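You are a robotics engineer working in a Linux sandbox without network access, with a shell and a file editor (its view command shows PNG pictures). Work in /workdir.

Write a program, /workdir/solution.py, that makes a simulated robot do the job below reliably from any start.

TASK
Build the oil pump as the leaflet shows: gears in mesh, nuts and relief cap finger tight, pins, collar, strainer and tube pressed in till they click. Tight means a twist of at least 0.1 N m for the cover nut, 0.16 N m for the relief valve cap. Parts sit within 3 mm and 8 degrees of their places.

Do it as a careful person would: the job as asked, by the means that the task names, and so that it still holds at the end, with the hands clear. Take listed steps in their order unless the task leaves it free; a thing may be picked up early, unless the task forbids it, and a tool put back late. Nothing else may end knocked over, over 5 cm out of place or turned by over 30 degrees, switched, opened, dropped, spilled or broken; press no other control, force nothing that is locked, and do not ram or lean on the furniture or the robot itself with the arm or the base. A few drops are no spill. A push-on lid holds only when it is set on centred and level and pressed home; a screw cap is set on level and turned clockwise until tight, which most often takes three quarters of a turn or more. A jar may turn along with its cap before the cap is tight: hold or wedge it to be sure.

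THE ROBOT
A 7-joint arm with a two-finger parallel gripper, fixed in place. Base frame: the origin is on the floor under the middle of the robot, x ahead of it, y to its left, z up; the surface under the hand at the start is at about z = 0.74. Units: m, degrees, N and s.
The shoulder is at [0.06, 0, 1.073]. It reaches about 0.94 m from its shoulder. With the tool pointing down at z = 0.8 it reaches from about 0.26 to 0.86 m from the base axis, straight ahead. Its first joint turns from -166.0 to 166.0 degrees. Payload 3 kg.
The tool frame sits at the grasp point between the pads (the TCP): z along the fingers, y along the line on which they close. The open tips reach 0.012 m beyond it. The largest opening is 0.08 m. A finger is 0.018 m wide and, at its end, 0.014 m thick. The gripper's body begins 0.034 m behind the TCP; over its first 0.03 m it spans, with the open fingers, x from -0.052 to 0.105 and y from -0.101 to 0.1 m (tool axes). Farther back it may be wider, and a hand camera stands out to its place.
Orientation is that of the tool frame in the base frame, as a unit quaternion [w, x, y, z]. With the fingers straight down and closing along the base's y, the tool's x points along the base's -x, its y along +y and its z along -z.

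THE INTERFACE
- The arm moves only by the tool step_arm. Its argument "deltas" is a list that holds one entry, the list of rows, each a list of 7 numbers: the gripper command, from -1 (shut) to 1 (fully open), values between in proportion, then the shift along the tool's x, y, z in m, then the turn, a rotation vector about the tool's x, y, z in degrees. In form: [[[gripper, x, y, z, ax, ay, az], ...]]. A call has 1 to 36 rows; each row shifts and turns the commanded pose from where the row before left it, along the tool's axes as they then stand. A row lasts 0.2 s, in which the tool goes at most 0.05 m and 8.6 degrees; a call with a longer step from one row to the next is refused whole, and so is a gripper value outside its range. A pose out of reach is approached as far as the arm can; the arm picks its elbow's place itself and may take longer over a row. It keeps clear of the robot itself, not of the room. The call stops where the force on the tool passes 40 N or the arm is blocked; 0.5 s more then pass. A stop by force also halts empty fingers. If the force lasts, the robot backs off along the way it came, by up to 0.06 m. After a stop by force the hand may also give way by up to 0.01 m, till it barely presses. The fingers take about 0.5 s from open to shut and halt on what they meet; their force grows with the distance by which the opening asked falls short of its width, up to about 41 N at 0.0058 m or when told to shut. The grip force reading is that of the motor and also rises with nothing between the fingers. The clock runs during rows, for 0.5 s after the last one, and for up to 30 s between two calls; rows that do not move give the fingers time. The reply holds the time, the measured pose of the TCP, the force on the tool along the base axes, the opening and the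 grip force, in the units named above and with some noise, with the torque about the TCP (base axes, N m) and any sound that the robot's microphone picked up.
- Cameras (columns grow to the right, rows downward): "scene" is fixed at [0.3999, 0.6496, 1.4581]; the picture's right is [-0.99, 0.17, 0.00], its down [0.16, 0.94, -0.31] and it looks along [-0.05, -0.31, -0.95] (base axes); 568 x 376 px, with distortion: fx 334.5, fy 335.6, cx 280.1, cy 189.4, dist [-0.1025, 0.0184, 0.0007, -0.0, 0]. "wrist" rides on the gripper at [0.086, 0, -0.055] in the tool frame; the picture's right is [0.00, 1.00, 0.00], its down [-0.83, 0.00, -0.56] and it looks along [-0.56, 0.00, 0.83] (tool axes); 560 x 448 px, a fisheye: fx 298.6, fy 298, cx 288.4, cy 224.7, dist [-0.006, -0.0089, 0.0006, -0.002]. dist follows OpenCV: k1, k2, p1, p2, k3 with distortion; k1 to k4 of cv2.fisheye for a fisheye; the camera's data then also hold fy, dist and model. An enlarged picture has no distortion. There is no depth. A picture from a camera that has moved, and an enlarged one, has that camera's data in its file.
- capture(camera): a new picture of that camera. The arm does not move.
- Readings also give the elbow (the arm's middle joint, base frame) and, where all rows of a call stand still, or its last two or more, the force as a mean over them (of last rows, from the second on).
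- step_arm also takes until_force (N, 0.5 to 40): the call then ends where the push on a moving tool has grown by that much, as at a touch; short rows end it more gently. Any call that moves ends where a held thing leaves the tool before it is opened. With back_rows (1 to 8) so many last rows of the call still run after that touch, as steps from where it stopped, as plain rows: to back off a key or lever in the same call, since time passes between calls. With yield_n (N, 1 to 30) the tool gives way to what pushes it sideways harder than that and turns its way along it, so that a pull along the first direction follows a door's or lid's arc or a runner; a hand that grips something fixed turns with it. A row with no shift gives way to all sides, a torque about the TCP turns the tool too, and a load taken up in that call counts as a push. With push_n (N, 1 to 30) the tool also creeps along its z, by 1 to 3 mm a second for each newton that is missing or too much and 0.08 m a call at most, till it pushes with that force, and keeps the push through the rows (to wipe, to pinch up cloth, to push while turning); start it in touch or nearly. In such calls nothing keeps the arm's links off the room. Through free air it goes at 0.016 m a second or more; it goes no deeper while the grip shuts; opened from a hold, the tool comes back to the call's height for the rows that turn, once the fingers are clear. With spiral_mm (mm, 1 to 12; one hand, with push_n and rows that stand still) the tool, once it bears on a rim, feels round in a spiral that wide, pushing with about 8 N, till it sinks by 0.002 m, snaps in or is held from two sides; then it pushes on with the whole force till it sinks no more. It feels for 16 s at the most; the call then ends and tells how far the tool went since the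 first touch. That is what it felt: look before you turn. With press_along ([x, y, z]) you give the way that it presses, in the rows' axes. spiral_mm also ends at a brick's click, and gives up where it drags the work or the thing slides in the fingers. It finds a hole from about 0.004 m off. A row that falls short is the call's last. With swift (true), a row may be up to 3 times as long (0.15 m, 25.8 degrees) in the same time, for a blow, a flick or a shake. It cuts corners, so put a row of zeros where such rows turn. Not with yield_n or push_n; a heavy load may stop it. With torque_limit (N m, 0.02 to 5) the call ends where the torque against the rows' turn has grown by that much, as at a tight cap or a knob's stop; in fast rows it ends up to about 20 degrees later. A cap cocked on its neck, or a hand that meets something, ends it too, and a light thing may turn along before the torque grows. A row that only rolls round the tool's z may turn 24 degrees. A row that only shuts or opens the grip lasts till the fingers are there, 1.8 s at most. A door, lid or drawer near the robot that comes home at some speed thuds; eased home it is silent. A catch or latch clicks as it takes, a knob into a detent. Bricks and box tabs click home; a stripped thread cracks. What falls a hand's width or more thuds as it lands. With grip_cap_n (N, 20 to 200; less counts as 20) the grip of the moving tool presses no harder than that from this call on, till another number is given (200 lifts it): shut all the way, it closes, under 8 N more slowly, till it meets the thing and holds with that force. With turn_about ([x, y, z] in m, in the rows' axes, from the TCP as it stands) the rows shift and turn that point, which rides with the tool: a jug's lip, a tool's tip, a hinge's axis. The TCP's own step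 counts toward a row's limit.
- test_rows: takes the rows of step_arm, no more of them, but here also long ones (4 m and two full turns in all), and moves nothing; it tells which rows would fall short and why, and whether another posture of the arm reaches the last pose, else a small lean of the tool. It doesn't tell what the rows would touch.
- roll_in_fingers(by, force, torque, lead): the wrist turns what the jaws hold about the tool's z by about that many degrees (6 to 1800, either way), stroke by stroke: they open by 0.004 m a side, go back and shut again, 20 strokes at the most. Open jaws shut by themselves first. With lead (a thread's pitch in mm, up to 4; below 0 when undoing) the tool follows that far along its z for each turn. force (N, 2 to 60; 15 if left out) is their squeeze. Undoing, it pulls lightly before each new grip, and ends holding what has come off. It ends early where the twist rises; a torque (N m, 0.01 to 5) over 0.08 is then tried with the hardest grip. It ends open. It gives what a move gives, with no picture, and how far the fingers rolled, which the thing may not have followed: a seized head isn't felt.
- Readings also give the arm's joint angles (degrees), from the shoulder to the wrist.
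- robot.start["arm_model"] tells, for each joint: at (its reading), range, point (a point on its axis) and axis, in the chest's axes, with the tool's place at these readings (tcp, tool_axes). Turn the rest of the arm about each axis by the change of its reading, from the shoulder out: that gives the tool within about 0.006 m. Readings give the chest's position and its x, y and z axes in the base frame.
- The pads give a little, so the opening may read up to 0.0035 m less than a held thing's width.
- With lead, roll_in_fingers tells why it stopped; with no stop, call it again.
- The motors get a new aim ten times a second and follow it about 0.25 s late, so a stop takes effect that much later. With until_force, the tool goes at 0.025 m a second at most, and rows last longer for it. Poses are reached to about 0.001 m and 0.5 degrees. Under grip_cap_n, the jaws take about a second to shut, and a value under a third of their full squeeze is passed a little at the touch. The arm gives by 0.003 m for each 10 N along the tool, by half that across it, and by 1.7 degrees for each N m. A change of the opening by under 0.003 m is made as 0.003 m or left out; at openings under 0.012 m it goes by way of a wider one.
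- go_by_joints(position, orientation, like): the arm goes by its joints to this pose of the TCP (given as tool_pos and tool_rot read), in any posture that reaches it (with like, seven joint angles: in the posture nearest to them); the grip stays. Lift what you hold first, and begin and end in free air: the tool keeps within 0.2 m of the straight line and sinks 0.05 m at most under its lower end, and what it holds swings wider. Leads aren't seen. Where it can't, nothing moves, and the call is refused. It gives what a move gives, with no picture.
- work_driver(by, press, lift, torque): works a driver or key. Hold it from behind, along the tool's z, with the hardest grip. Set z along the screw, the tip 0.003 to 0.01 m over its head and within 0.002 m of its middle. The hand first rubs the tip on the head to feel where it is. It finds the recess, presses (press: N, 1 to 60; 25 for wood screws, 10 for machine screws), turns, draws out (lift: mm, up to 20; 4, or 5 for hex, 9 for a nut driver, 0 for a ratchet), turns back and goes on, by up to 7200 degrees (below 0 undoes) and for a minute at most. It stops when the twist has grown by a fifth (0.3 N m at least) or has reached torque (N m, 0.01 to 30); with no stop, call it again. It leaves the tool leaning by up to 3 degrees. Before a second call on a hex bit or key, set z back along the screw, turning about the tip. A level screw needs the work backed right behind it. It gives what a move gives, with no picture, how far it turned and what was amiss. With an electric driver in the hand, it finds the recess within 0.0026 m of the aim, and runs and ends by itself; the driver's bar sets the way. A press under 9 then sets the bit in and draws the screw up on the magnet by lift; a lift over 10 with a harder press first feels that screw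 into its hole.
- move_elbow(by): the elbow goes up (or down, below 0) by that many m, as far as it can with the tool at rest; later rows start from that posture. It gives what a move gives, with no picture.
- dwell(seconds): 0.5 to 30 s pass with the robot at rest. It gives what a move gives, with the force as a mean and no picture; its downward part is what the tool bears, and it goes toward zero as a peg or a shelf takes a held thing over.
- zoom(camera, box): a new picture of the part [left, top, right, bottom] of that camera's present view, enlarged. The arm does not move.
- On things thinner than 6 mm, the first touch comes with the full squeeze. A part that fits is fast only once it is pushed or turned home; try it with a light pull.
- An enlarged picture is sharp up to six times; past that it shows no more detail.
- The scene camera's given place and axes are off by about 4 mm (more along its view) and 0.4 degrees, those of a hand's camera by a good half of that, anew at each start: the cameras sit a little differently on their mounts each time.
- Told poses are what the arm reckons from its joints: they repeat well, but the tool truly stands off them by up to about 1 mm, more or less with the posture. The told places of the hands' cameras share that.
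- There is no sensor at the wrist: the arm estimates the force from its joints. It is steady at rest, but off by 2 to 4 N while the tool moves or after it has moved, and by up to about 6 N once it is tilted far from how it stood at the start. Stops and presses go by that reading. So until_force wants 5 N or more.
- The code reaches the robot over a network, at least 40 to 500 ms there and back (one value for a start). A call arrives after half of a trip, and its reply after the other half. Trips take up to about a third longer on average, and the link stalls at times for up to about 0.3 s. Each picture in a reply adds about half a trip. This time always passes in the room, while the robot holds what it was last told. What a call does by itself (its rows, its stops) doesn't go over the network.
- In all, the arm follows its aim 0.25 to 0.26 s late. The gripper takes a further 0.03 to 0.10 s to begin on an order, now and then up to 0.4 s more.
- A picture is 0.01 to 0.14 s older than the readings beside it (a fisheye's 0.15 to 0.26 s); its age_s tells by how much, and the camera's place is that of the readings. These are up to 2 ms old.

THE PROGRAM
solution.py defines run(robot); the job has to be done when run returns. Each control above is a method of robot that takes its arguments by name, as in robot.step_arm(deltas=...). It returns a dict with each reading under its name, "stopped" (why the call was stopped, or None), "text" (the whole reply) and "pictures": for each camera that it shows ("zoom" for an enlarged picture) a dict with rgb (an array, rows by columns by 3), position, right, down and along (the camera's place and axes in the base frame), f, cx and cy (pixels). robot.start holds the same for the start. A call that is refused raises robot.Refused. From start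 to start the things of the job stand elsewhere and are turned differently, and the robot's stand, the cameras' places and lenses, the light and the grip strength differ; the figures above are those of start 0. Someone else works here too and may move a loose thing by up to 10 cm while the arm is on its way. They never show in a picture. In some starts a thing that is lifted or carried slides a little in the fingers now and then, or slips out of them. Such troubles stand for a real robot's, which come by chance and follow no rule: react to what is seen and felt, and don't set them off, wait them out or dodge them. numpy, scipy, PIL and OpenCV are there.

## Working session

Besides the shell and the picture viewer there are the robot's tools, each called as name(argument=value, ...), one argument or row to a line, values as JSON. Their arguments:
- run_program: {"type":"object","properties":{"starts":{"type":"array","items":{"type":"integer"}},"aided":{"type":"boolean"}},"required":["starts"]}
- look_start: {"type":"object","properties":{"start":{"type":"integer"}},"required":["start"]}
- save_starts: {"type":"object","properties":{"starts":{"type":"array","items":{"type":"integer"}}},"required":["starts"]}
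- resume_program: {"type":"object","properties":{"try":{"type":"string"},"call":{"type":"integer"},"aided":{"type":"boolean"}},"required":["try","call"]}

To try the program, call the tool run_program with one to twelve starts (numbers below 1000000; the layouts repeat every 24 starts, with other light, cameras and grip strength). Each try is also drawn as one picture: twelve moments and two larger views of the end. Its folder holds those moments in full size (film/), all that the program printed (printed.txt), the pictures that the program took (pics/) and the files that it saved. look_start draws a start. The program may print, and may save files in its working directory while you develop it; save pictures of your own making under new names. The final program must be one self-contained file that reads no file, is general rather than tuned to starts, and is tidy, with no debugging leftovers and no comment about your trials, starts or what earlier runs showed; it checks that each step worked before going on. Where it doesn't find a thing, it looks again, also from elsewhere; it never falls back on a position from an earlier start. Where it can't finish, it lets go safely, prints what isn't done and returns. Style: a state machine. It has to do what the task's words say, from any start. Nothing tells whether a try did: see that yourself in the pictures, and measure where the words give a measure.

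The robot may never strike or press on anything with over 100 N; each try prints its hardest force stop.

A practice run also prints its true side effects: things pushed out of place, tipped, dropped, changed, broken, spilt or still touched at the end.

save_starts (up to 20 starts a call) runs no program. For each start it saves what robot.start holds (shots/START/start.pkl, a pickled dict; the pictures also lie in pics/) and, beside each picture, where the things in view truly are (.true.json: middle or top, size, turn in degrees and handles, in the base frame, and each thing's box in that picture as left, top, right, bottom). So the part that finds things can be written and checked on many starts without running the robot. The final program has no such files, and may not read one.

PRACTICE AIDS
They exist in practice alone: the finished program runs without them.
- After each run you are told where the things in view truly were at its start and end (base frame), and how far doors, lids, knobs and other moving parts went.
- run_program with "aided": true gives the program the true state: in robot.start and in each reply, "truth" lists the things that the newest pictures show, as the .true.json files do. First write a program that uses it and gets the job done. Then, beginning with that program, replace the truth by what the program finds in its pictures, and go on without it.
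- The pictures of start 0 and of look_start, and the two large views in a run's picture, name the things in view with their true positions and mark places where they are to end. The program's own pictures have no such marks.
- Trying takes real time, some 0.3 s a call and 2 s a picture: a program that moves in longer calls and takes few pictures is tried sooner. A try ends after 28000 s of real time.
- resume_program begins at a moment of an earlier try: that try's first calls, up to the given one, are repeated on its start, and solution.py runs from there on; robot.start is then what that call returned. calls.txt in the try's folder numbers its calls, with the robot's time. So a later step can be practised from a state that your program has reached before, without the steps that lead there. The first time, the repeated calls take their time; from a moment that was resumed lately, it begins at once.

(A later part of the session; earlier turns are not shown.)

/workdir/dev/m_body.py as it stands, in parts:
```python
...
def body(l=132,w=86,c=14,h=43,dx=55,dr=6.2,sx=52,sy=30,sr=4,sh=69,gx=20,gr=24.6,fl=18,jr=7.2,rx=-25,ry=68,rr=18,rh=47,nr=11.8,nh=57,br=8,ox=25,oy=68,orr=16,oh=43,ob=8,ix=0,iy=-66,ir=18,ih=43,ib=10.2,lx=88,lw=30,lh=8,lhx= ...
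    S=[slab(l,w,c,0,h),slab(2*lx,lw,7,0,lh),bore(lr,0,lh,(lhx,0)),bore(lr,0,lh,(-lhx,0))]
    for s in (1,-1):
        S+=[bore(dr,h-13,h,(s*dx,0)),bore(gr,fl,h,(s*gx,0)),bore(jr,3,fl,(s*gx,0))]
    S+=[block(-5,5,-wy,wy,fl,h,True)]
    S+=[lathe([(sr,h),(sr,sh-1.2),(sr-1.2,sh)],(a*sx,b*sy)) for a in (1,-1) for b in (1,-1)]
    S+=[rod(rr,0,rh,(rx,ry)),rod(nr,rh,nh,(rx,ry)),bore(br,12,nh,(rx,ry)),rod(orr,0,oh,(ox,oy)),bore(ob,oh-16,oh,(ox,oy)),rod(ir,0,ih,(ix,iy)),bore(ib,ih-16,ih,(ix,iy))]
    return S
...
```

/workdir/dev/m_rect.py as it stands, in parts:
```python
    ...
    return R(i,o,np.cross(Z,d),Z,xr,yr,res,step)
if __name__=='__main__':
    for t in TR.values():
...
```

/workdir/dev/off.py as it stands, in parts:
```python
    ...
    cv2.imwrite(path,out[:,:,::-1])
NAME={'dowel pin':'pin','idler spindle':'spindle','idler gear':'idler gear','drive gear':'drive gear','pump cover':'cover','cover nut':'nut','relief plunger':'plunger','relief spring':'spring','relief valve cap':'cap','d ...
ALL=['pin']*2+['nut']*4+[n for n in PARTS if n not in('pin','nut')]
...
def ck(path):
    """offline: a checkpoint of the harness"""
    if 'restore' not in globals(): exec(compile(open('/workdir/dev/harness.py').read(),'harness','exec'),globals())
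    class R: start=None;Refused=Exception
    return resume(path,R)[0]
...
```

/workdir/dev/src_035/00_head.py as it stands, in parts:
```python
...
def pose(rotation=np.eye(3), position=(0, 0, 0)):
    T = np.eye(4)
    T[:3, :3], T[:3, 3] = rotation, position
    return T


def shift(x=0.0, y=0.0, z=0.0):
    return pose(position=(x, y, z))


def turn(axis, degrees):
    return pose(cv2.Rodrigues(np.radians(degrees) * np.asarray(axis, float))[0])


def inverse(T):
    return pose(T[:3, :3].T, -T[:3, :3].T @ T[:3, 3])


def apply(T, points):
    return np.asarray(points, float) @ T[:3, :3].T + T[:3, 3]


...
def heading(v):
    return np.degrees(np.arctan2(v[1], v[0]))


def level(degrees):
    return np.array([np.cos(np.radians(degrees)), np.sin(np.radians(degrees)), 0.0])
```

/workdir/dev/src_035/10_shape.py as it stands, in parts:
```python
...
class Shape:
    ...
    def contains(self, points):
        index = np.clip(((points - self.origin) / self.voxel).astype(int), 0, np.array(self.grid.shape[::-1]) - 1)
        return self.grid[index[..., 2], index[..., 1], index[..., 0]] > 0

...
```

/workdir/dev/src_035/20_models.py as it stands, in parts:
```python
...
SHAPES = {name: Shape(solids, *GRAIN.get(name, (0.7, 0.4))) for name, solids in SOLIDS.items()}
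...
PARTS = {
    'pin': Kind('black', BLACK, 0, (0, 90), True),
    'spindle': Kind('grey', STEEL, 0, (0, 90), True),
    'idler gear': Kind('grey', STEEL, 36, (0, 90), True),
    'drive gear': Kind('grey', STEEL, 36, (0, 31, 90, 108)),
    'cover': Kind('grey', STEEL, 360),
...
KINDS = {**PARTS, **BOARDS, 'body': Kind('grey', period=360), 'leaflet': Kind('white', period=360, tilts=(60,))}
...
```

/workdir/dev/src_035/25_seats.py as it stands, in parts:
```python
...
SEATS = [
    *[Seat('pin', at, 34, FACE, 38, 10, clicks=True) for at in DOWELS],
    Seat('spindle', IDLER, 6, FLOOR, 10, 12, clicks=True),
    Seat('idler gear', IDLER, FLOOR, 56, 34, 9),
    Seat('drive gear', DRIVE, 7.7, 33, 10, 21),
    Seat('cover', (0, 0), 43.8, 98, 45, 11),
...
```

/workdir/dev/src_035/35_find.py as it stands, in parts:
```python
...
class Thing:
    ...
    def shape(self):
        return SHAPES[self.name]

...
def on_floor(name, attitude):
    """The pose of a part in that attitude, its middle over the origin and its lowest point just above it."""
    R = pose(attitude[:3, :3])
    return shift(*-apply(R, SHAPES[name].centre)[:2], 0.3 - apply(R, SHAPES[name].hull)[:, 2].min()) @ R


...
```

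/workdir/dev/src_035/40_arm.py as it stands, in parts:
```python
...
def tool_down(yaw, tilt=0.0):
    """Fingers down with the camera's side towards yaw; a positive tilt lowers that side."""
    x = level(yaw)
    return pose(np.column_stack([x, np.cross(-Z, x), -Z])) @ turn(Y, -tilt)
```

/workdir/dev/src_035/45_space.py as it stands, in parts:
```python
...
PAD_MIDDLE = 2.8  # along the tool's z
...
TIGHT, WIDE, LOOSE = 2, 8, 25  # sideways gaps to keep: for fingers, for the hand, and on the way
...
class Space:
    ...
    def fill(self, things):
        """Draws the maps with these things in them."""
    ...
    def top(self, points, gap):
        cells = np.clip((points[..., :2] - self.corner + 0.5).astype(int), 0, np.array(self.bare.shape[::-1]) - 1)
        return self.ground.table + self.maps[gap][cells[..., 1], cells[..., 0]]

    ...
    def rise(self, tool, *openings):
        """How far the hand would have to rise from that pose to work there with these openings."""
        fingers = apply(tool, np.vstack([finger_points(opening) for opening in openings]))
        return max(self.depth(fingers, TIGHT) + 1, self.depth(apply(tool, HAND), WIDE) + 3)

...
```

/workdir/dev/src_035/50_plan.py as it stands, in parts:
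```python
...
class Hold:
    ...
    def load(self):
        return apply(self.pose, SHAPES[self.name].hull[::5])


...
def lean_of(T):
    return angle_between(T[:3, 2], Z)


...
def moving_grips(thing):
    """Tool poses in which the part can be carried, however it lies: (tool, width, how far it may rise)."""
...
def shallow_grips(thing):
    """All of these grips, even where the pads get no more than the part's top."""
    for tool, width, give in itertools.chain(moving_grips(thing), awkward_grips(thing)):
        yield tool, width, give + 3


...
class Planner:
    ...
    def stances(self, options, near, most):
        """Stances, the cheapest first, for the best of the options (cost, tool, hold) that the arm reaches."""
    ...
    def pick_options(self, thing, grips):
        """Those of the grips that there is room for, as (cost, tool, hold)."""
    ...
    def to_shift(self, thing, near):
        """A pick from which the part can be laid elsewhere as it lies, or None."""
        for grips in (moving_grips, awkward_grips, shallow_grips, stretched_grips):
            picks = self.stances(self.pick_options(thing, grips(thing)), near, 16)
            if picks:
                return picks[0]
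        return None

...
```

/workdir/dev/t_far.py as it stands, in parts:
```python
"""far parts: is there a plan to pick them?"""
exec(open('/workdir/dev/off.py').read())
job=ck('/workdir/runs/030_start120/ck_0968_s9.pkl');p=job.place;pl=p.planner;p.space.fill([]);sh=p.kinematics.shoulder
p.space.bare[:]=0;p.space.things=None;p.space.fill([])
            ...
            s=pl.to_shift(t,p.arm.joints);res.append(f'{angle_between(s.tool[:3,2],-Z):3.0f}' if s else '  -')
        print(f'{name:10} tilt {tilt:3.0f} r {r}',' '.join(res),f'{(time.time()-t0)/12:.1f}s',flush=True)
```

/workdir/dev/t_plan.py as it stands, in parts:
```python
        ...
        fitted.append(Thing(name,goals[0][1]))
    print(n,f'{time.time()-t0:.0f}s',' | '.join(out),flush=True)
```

View /tmp/a.png

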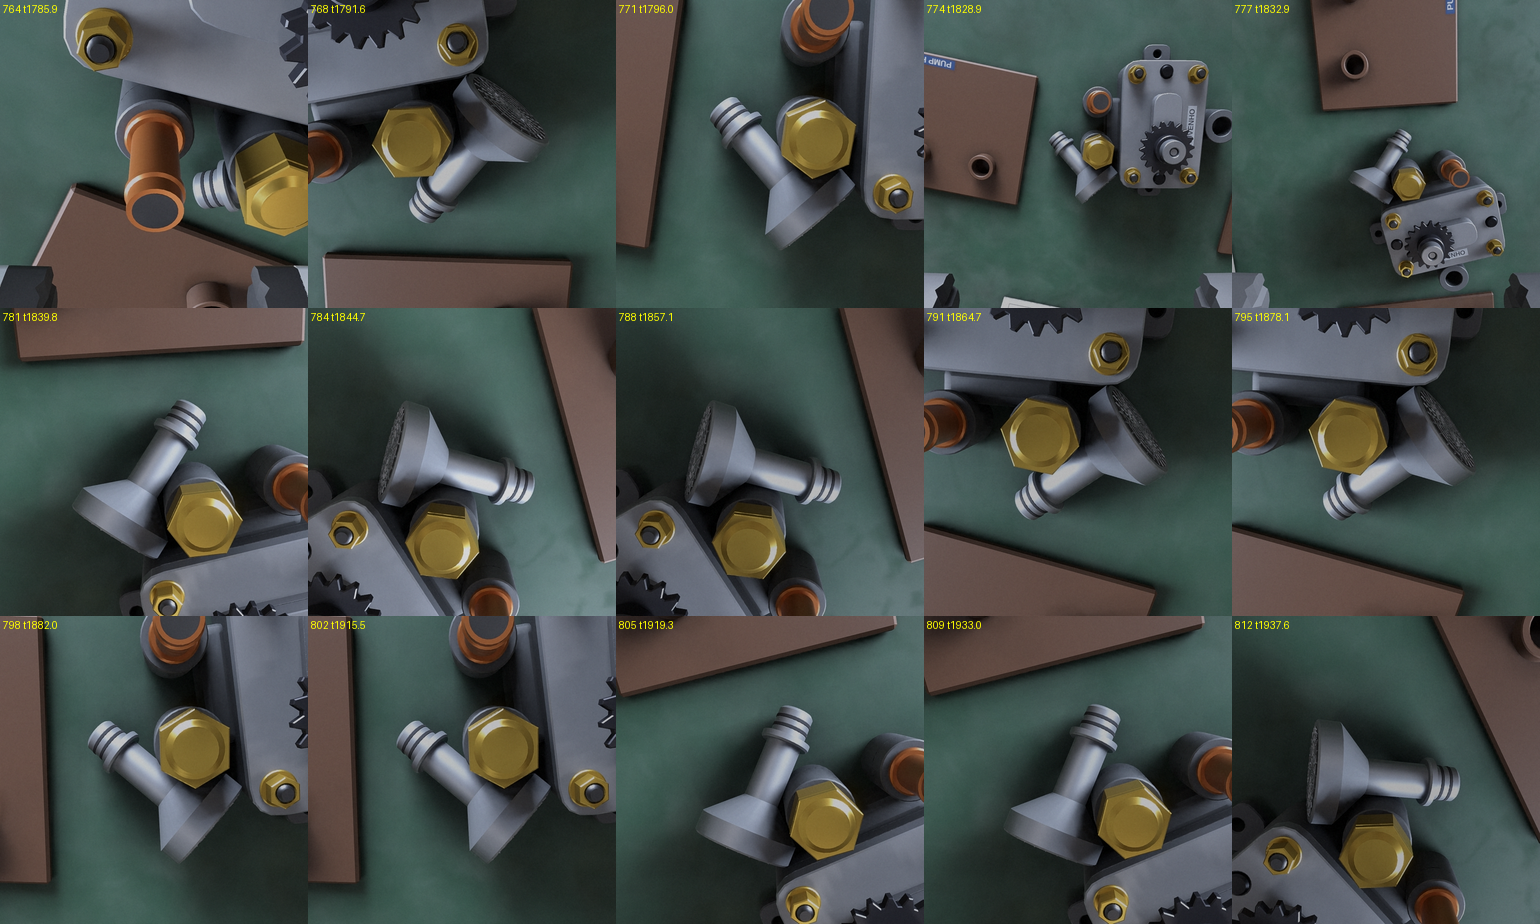

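View /tmp/b.png

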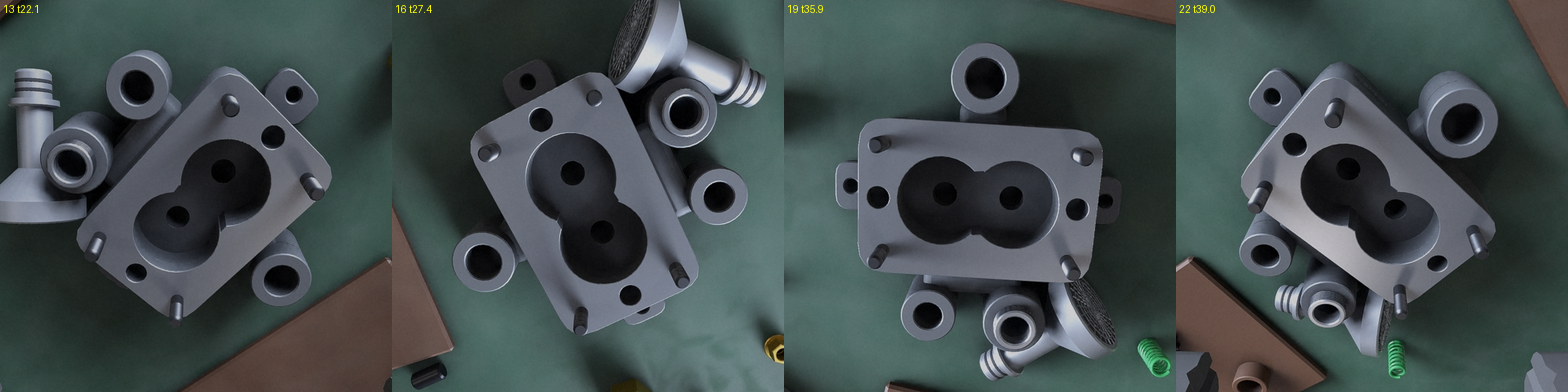

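```bash
cd /workdir; grep -n "^def \|^class \|    def " dev/src/10_shape.py dev/src/35_find.py | cut -c1-150; sed -n '/^class Ground/,/^class Evidence/p' dev/src/35_find.py; cat > dev/t_touch.py <<'EOF'
"""parts that lie against the pump: is there a plan to pick them?  usage: t_touch.py N [parts]"""
exec(open('/workdir/dev/off.py').read())
job=ck('/workdir/runs/030_start120/ck_0968_s9.pkl');p=job.place;pl=p.planner;B=p.body.pose
def pump_before(name):
    k=[s.name for s in SEATS].index(name)
    return [p.body]+[Thing(s.name,B@shift(*s.at,s.home)) for s in SEATS[:k]]
def touching(name,rng):
    tilt=rng.choice([t for t in KINDS[name].tilts if not(name=='drive gear' and t in(31,90)) and not(name=='strainer' and t in(0,60))])
    T=on_floor(name,turn(Z,rng.uniform(0,360))@turn(X,tilt));sh=SHAPES[name];c=apply(T,sh.centre);a=rng.uniform(0,360)
    T=shift(*(p.body.centre+170*level(a)-c)[:2],p.ground.table)@T
    p.space.fill([p.body]);pts=sh.hull[::2]
    free=lambda T:(lambda w:(p.space.top(w,TIGHT)<=np.maximum(w[:,2],p.ground.table)+.1).all())(apply(T,pts))
    for d in (a+180,a+180+rng.choice([-60,60,0]))*2:
        for _ in range(200):
            U=shift(*level(d))@T
            if not free(U) or np.linalg.norm((apply(U,sh.centre)-p.body.centre)[:2])>np.linalg.norm((apply(T,sh.centre)-p.body.centre)[:2]): break
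            T=U
    return Thing(name,shift(*1.2*level(a+180))@T),tilt
if __name__=='__main__':
  bad=[]
  for name in sys.argv[2:] or PARTS:
    rng=np.random.default_rng(1);res=Counter();t0=time.time()
    for k in range(int(sys.argv[1])):
        t,tilt=touching(name,rng);p.space.fill(pump_before(name))
        s=pl.to_shift(t,p.arm.joints);res[int(tilt),'all']+=1
        if not s: res[int(tilt),'none']+=1;bad.append((name,inverse(B)@t.pose))
    print(f'{name:10}',' '.join(f"tilt {a}: {res[a,'none']}/{n}" for (a,b),n in sorted(res.items()) if b=='all'),f'{time.time()-t0:.0f}s',flush=True)
  pickle.dump(bad,open('/tmp/bad.pkl','wb'))
EOF
cd /tmp; timeout 500 python3 /workdir/dev/t_touch.py 24
```

```text
dev/src/10_shape.py:6:class Solid:
dev/src/10_shape.py:13:    def ring(self, offset):
dev/src/10_shape.py:16:    def vertices(self):
dev/src/10_shape.py:20:def circle_points(degrees):
dev/src/10_shape.py:24:def lathe(profile, at=(0, 0), hole=False):
dev/src/10_shape.py:28:def rod(radius, bottom, top, at=(0, 0), chamfer=0.0):
dev/src/10_shape.py:35:def bore(radius, bottom, top, at=(0, 0)):
dev/src/10_shape.py:39:def slab(length, width, corner, bottom, top):
dev/src/10_shape.py:45:def prism(outline, bottom, top, hole=False):
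dev/src/10_shape.py:50:def block(x0, x1, y0, y1, bottom, top, hole=False):
dev/src/10_shape.py:54:def hexagon(profile):
dev/src/10_shape.py:59:def toothed(teeth, flank, bottom, top, phase=0.0):
dev/src/10_shape.py:66:class Shape:
dev/src/10_shape.py:69:    def __init__(self, solids, spacing=1.5, voxel=0.5):
dev/src/10_shape.py:93:    def fine_skin(self):
dev/src/10_shape.py:96:    def detail(self, at, radius):
dev/src/10_shape.py:103:    def _fill_voxels(self):
dev/src/10_shape.py:115:    def _edge_samples(solid, spacing):
dev/src/10_shape.py:131:    def contains(self, points):
dev/src/10_shape.py:135:    def hides(self, points, eye):
dev/src/10_shape.py:148:    def visible_edges(self, eye):
dev/src/10_shape.py:156:    def _skin(self, spacing):
dev/src/35_find.py:6:class Thing:
dev/src/35_find.py:12:    def shape(self):
dev/src/35_find.py:16:    def centre(self):
dev/src/35_find.py:20:    def axis(self):
dev/src/35_find.py:24:def hand_things(tool, opening):
dev/src/35_find.py:29:def silhouette(thing, view, origin=(0, 0), size=None):
dev/src/35_find.py:38:def grown(mask, pixels):
dev/src/35_find.py:43:def window(thing, view, margin):
dev/src/35_find.py:50:def cut(image, origin, size):
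dev/src/35_find.py:59:def bare_label(label, view):
dev/src/35_find.py:66:class Evidence:
dev/src/35_find.py:69:    def __init__(self, view, known, ground):
dev/src/35_find.py:89:    def votes(self, colour):
dev/src/35_find.py:96:    def denies(self, thing):
dev/src/35_find.py:102:    def hiders(self):
dev/src/35_find.py:106:def agreement(votes, mask, rim):
dev/src/35_find.py:114:def template(thing, view):
dev/src/35_find.py:121:def slide(thing, view, votes, reach):
dev/src/35_find.py:131:def attitudes(name):
dev/src/35_find.py:140:def leanings(name):
dev/src/35_find.py:149:def on_floor(name, attitude):
dev/src/35_find.py:155:def proposals(name, evidence, ground, rivals=(), ways=attitudes):
dev/src/35_find.py:190:def resting_poses(thing, ground):
dev/src/35_find.py:202:def judge(thing, evidences):
dev/src/35_find.py:223:def right_way_round(thing, views, occluders):
dev/src/35_find.py:232:def refine(thing, evidences, ground):
dev/src/35_find.py:257:def climb(thing, evidences):
dev/src/35_find.py:259:    def match(T):
dev/src/35_find.py:279:def find_large(name, views, known, ground):
dev/src/35_find.py:293:def alike(a, b, distance=4.0):
dev/src/35_find.py:299:def among(thing, ruled_out):
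dev/src/35_find.py:304:def overlap(a, b):
dev/src/35_find.py:313:def detect(wanted, views, known, ground, ruled_out=(), least=0.5, ways=attitudes):
dev/src/35_find.py:325:def candidates_for(name, most, evidences, ground, ways):
dev/src/35_find.py:335:def find_on_top(name, views, base, ground):
dev/src/35_find.py:364:def assign(names, candidates):
dev/src/35_find.py:378:def judge_roughly(thing, evidences):
dev/src/35_find.py:385:def height_patch(thing, origin, margin=4):
dev/src/35_find.py:395:def stamp(chart, low, patch):
dev/src/35_find.py:402:class Ground:
dev/src/35_find.py:405:    def __init__(self, table, views):
dev/src/35_find.py:416:    def margin(self, points):
dev/src/35_find.py:423:    def lay(self, things):
dev/src/35_find.py:431:    def height(self, points):
dev/src/35_find.py:435:    def lower(self, thing):
dev/src/35_find.py:441:    def settle(self, thing):
dev/src/35_find.py:443:        def weight_point(t):
class Ground:
    """The bench's top: its height, the outline of its mat and the things on it that parts may lie on."""

    def __init__(self, table, views):
        self.table = table
        points = []
        for view in views:
            mat = (view.shows('mat') & (view.shade > -0.8)).astype(np.uint8)
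            _, labels, stats, _ = cv2.connectedComponentsWithStats(cv2.erode(mat, np.ones((3, 3), np.uint8)))
            large = 1 + np.flatnonzero(stats[1:, 4] > 0.2 * stats[1:, 4].max(initial=0))
            points.append(view.on_plane(np.argwhere(np.isin(labels, large))[:, ::-1], table))
        self.outline = cv2.boxPoints(cv2.minAreaRect(np.vstack(points)[:, :2].astype(np.float32))).astype(float)
        self.lay([])

    def margin(self, points):
        """How far inside the mat's outline each point lies."""
        sides = unit(np.roll(self.outline, -1, axis=0) - self.outline)
        inward = sides[:, ::-1] * [-1, 1]
        inward *= np.sign((self.outline.mean(0) - self.outline[0]) @ inward[0])
        return (np.asarray(points)[..., :2] @ inward.T - np.sum(self.outline * inward, axis=1)).min(-1)

    def lay(self, things):
        """Draws the height map anew, with these things in it."""
        self.boards = [thing for thing in things if thing.name in BOARDS]
        self.corner = self.outline.min(0) - 50
        self.relief = np.zeros(np.ceil(np.ptp(self.outline, axis=0) + 100).astype(int)[::-1], np.uint8)
        for thing in things:
            stamp(self.relief, *height_patch(thing, [*self.corner, self.table]))

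    def height(self, points):
        cells = np.clip(np.round(points[..., :2] - self.corner).astype(int), 0, np.array(self.relief.shape[::-1]) - 1)
        return self.table + self.relief[cells[..., 1], cells[..., 0]]

    def lower(self, thing):
        """The thing raised or lowered until it just touches the ground."""
        points = apply(thing.pose, thing.shape.hull)
        floor = self.height(points) if thing.name in PARTS else self.table
        return Thing(thing.name, shift(z=np.max(floor - points[:, 2])) @ thing.pose, thing.quality)

    def settle(self, thing):
        """The thing lowered and tipped as far as its weight would tip it."""
        def weight_point(t):
            return apply(t.pose, t.shape.weight_point)

        thing = self.lower(thing)
        side = unit(np.cross(Z, thing.axis))
        axes = [side, -side] if abs(thing.axis[2]) < 0.7 else [level(a) for a in range(0, 360, 30)]
        for angle in (4, 1):
            for _ in range(12):
                tipped = [self.lower(Thing(thing.name, about(weight_point(thing), turn(axis, angle)) @ thing.pose,
                                           thing.quality)) for axis in axes]
                lowest = min(tipped, key=lambda t: weight_point(t)[2])
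                if weight_point(lowest)[2] > weight_point(thing)[2] - 0.005 * angle:
                    break
                thing = lowest
        return thing
pin        tilt 0: 6/14 tilt 90: 1/10 27s
spindle    tilt 0: 0/14 tilt 90: 0/10 3s
idler gear tilt 0: 0/14 tilt 90: 0/10 3s
drive gear tilt 0: 0/14 tilt 108: 0/10 4s
cover      tilt 0: 0/24 1s
nut        tilt 0: 4/7 tilt 100: 3/9 tilt 180: 1/8 26s
plunger    tilt 0: 4/7 tilt 90: 1/9 tilt 180: 1/8 28s
spring     tilt 0: 5/14 tilt 90: 1/10 23s
cap        tilt 0: 3/7 tilt 90: 0/9 tilt 180: 1/8 6s
sprocket   tilt 0: 0/14 tilt 180: 0/10 7s
collar     tilt 0: 4/14 tilt 90: 1/10 22s
tube       tilt 0: 0/14 tilt 93: 0/10 4s
strainer   tilt 76: 0/14 tilt 180: 0/10 6s
```

```bash
cd /workdir; cp /tmp/bad.pkl /tmp/bad0.pkl; cat > /tmp/t_bad.py <<'EOF'
__name__='x'
exec(open('/workdir/dev/t_touch.py').read())
bad=pickle.load(open('/tmp/bad0.pkl','rb'))
def edge_grips(thing):
    for tool,width,give in shallow_grips(thing):
        for a in (-7,-4,4,7): yield shift(*a*level(heading(tool[:3,1])+90))@tool,width,give-1
def edge_plain(thing):
    for tool,width,give in moving_grips(thing):
        for a in (-7,-4,4,7): yield shift(*a*level(heading(tool[:3,1])+90))@tool,width,give+2
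def drags(thing,tilts):
    pts=apply(thing.pose,thing.shape.hull);top=pts[pts[:,2]>pts[:,2].max()-.7];m=top.mean(0);out=[]
    for yaw,tilt,aside in itertools.product(range(0,360,15),tilts,(0,-6,6)):
        R=tool_down(yaw,tilt)[:3,:3]
        for x in ([9*np.sign(tilt)] if tilt else (0,-5,5,-8,8)):
            T=pose(R,m-R@[x,aside,12])
            if p.space.rise(T,0)<=0: out.append((abs(tilt)/30,T,None))
    return out
im=np.full((800,800,3),255,np.uint8);uv=lambda w:np.round(400+w[...,:2]*[3,-3]).astype(int)
for q in SHAPES['body'].hull: cv2.circle(im,tuple(uv(q).tolist()),1,(150,150,150),-1)
for name,T in bad:
    t=Thing(name,B@T);p.space.fill(pump_before(name))
    r=[len(pl.stances(pl.pick_options(t,g(t)),p.arm.joints,16))>0 for g in (edge_plain,edge_grips)]
    d0=len(pl.stances(drags(t,[0]),p.arm.joints,8));d1=len(pl.stances(drags(t,[-12,12,-24,24]),p.arm.joints,8))
    c=apply(T,t.shape.centre);print(f'{name:8} lean {lean_of(T):3.0f} at',c[:2].round(),'edge',r,'flat drag',d0,'edge drag',d1,flush=True)
    col=(0,160,0) if r[0] else (0,160,200) if r[1] else (255,0,0) if d0 or d1 else (0,0,255)
    cv2.polylines(im,[cv2.convexHull(uv(apply(T,t.shape.hull)).astype(np.int32))],True,col,1)
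cv2.imwrite('/tmp/a.png',im)
EOF
cd /tmp; time timeout 570 python3 /tmp/t_bad.py
```

```text
Traceback (most recent call last):
  File "/tmp/t_bad.py", line 2, in <module>
    exec(open('/workdir/dev/t_touch.py').read())
    ~~~~^^^^^^^^^^^^^^^^^^^^^^^^^^^^^^^^^^^^^^^^
  File "<string>", line 2, in <module>
  File "<string>", line 8, in <module>
  File "/workdir/dev/src/50_plan.py", line 39, in <module>
    @dataclass
     ^^^^^^^^^
AttributeError: 'NoneType' object has no attribute '__dict__'. Did you mean: '__dir__'?

real	0m0.953s
user	0m0.754s
sys	0m0.113s
```

View /tmp/a.png

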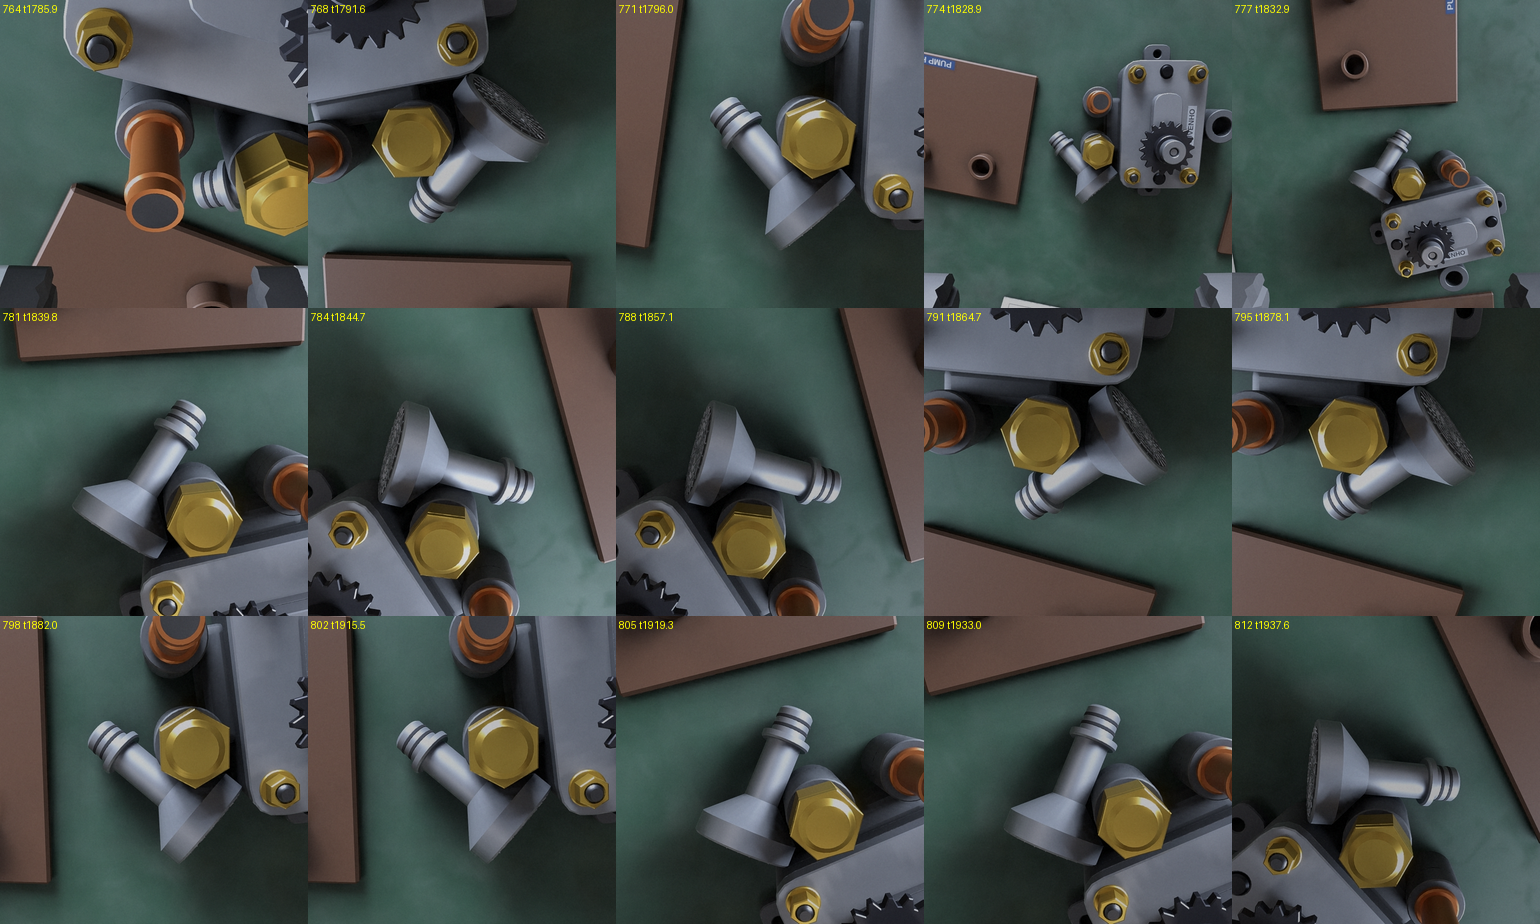

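```bash
cd /tmp; sed -i "1d" /tmp/t_bad.py; sed -i "1s/.*/exec(open('\/workdir\/dev\/t_touch.py').read().split('if __name__')[0])/" /tmp/t_bad.py; time timeout 570 python3 /tmp/t_bad.py
```

```text
pin      lean   0 at [ 6. 83.] edge [False, False] flat drag 0 edge drag 0
pin      lean   0 at [-27. -51.] edge [False, False] flat drag 0 edge drag 0
pin      lean   0 at [-22. -51.] edge [False, False] flat drag 0 edge drag 0
pin      lean   0 at [46. 56.] edge [False, False] flat drag 0 edge drag 0
pin      lean  90 at [-32. -55.] edge [False, False] flat drag 0 edge drag 0
pin      lean   0 at [ -1. -92.] edge [True, True] flat drag 8 edge drag 8
pin      lean   0 at [ 39. -51.] edge [False, False] flat drag 0 edge drag 0
nut      lean 100 at [ 7. 85.] edge [False, False] flat drag 0 edge drag 0
nut      lean   0 at [-28. -54.] edge [False, False] flat drag 0 edge drag 0
nut      lean   0 at [-33. -54.] edge [False, False] flat drag 0 edge drag 0
nut      lean   0 at [50. 57.] edge [False, False] flat drag 0 edge drag 0
nut      lean 180 at [-32. -54.] edge [False, False] flat drag 0 edge drag 0
nut      lean 100 at [ 28. -61.] edge [False, False] flat drag 0 edge drag 0
nut      lean   0 at [ 42. -54.] edge [False, False] flat drag 0 edge drag 0
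nut      lean 100 at [ 75. -30.] edge [False, True] flat drag 0 edge drag 0
plunger  lean  90 at [ 6. 91.] edge [False, True] flat drag 0 edge drag 0
plunger  lean   0 at [-27. -52.] edge [False, False] flat drag 0 edge drag 0
plunger  lean   0 at [-26. -54.] edge [False, False] flat drag 0 edge drag 0
plunger  lean   0 at [48. 56.] edge [False, False] flat drag 0 edge drag 0
plunger  lean 180 at [-31. -53.] edge [False, False] flat drag 0 edge drag 0
plunger  lean   0 at [ 42. -53.] edge [False, False] flat drag 0 edge drag 0
spring   lean   0 at [ 6. 85.] edge [False, False] flat drag 0 edge drag 0
spring   lean   0 at [-27. -52.] edge [False, False] flat drag 0 edge drag 0
spring   lean   0 at [-30. -52.] edge [False, False] flat drag 2 edge drag 0
spring   lean   0 at [59. 51.] edge [False, False] flat drag 8 edge drag 8
spring   lean  90 at [-34. -59.] edge [False, True] flat drag 0 edge drag 0
spring   lean   0 at [ 40. -52.] edge [False, False] flat drag 8 edge drag 4
cap      lean   0 at [-35. -68.] edge [False, False] flat drag 0 edge drag 2
cap      lean   0 at [-37. -61.] edge [False, False] flat drag 2 edge drag 0
cap      lean 180 at [-36. -62.] edge [False, False] flat drag 2 edge drag 0
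cap      lean   0 at [ 47. -61.] edge [True, True] flat drag 8 edge drag 0
collar   lean   0 at [-31. -59.] edge [False, False] flat drag 0 edge drag 0
collar   lean   0 at [-30. -56.] edge [False, False] flat drag 0 edge drag 0
collar   lean   0 at [64. 53.] edge [False, True] flat drag 0 edge drag 0
collar   lean  90 at [-33. -57.] edge [False, False] flat drag 0 edge drag 0
collar   lean   0 at [ 45. -56.] edge [False, False] flat drag 0 edge drag 0
real	1m28.885s
user	1m28.562s
sys	0m0.092s
```

```bash
cd /workdir; cat > dev/t_nest.py <<'EOF'
"""long parts nestled against the pump (rejection sampling): which grips are there?  usage: t_nest.py N parts"""
exec(open('/workdir/dev/t_touch.py').read().split('if __name__')[0])
body=SHAPES['body']
def nest(name,rng,tilt):
    sh=SHAPES[name];pts=sh.hull[::2];ring=np.array([3*level(a) for a in range(0,360,45)])
    while True:
        T=on_floor(name,turn(Z,rng.uniform(0,360))@turn(X,tilt));T=shift(*(rng.uniform(-130,130,2)-apply(T,sh.centre)[:2]))@T
        w=apply(T,pts)
        if body.contains(w).any() or body.contains(apply(T,sh.centre)*[1,1,0]+[0,0,2]).any(): continue
        if sum(body.contains(w+r).any() for r in ring)>=4: return T
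for name in sys.argv[2:]:
    rng=np.random.default_rng(2);res=Counter();t0=time.time()
    for k in range(int(sys.argv[1])):
        T=nest(name,rng,{'strainer':76,'tube':93,'drive gear':108}.get(name,90));t=Thing(name,B@T);out=[]
        for things in (pump_before(name),[p.body]):
            p.space.fill(things);s=pl.to_shift(t,p.arm.joints)
            out.append('none' if not s else f'w{s.hold.width:.0f} h{apply(inverse(s.hold.pose),[0,0,PAD_MIDDLE])[2]//10*10:.0f}')
            if s: break
        res[' > '.join(out)]+=1
        if out[-1]=='none': print('   none',name,apply(T,t.shape.centre)[:2].round(),round(heading(T[:3,2])))
    print(name,dict(res),f'{time.time()-t0:.0f}s',flush=True)
EOF
cd /tmp; timeout 280 python3 /workdir/dev/t_nest.py 24 strainer tube spindle > /tmp/n1.txt & cd /tmp; timeout 280 python3 /workdir/dev/t_nest.py 24 'drive gear' 'idler gear' pin > /tmp/n2.txt; wait; cat /tmp/n1.txt /tmp/n2.txt
```

```text
   none strainer [-36. -85.] 155
strainer {'w20 h40': 6, 'w56 h70': 5, 'w20 h30': 7, 'w25 h30': 1, 'none > none': 1, 'w22 h30': 3, 'w61 h70': 1} 8s
tube {'w62 h20': 2, 'w19 h30': 3, 'w60 h20': 9, 'w19 h50': 1, 'w19 h40': 3, 'w65 h20': 5, 'w21 h20': 1} 8s
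   none spindle [ 44. -54.] 8
spindle {'w14 h20': 4, 'w14 h0': 4, 'w50 h20': 5, 'w19 h0': 1, 'w14 h30': 1, 'w18 h50': 1, 'w14 h40': 5, 'w55 h20': 1, 'w18 h-10': 1, 'none > none': 1} 12s
drive gear {'w46 h10': 2, 'w14 h60': 4, 'w46 h30': 7, 'w25 h20': 5, 'w14 h50': 5, 'w46 h20': 1} 4s
   none idler gear [ 45. -61.] -103
idler gear {'w46 h20': 6, 'w51 h0': 2, 'w25 h10': 10, 'w46 h0': 5, 'none > none': 1} 7s
   none pin [-55.  50.] 26
   none pin [-29. -57.] 117
   none pin [-66.  46.] -155
   none pin [49. 65.] -79
   none pin [-29. -51.] -168
pin {'w17 h10': 1, 'none > none': 5, 'w12 h10': 7, 'w14 h0': 1, 'w12 h0': 1, 'w16 h-10': 1, 'w17 h0': 1, 'w16 h20': 1, 'w24 h10': 1, 'w26 h0': 1, 'w22 h10': 4} 21s
```

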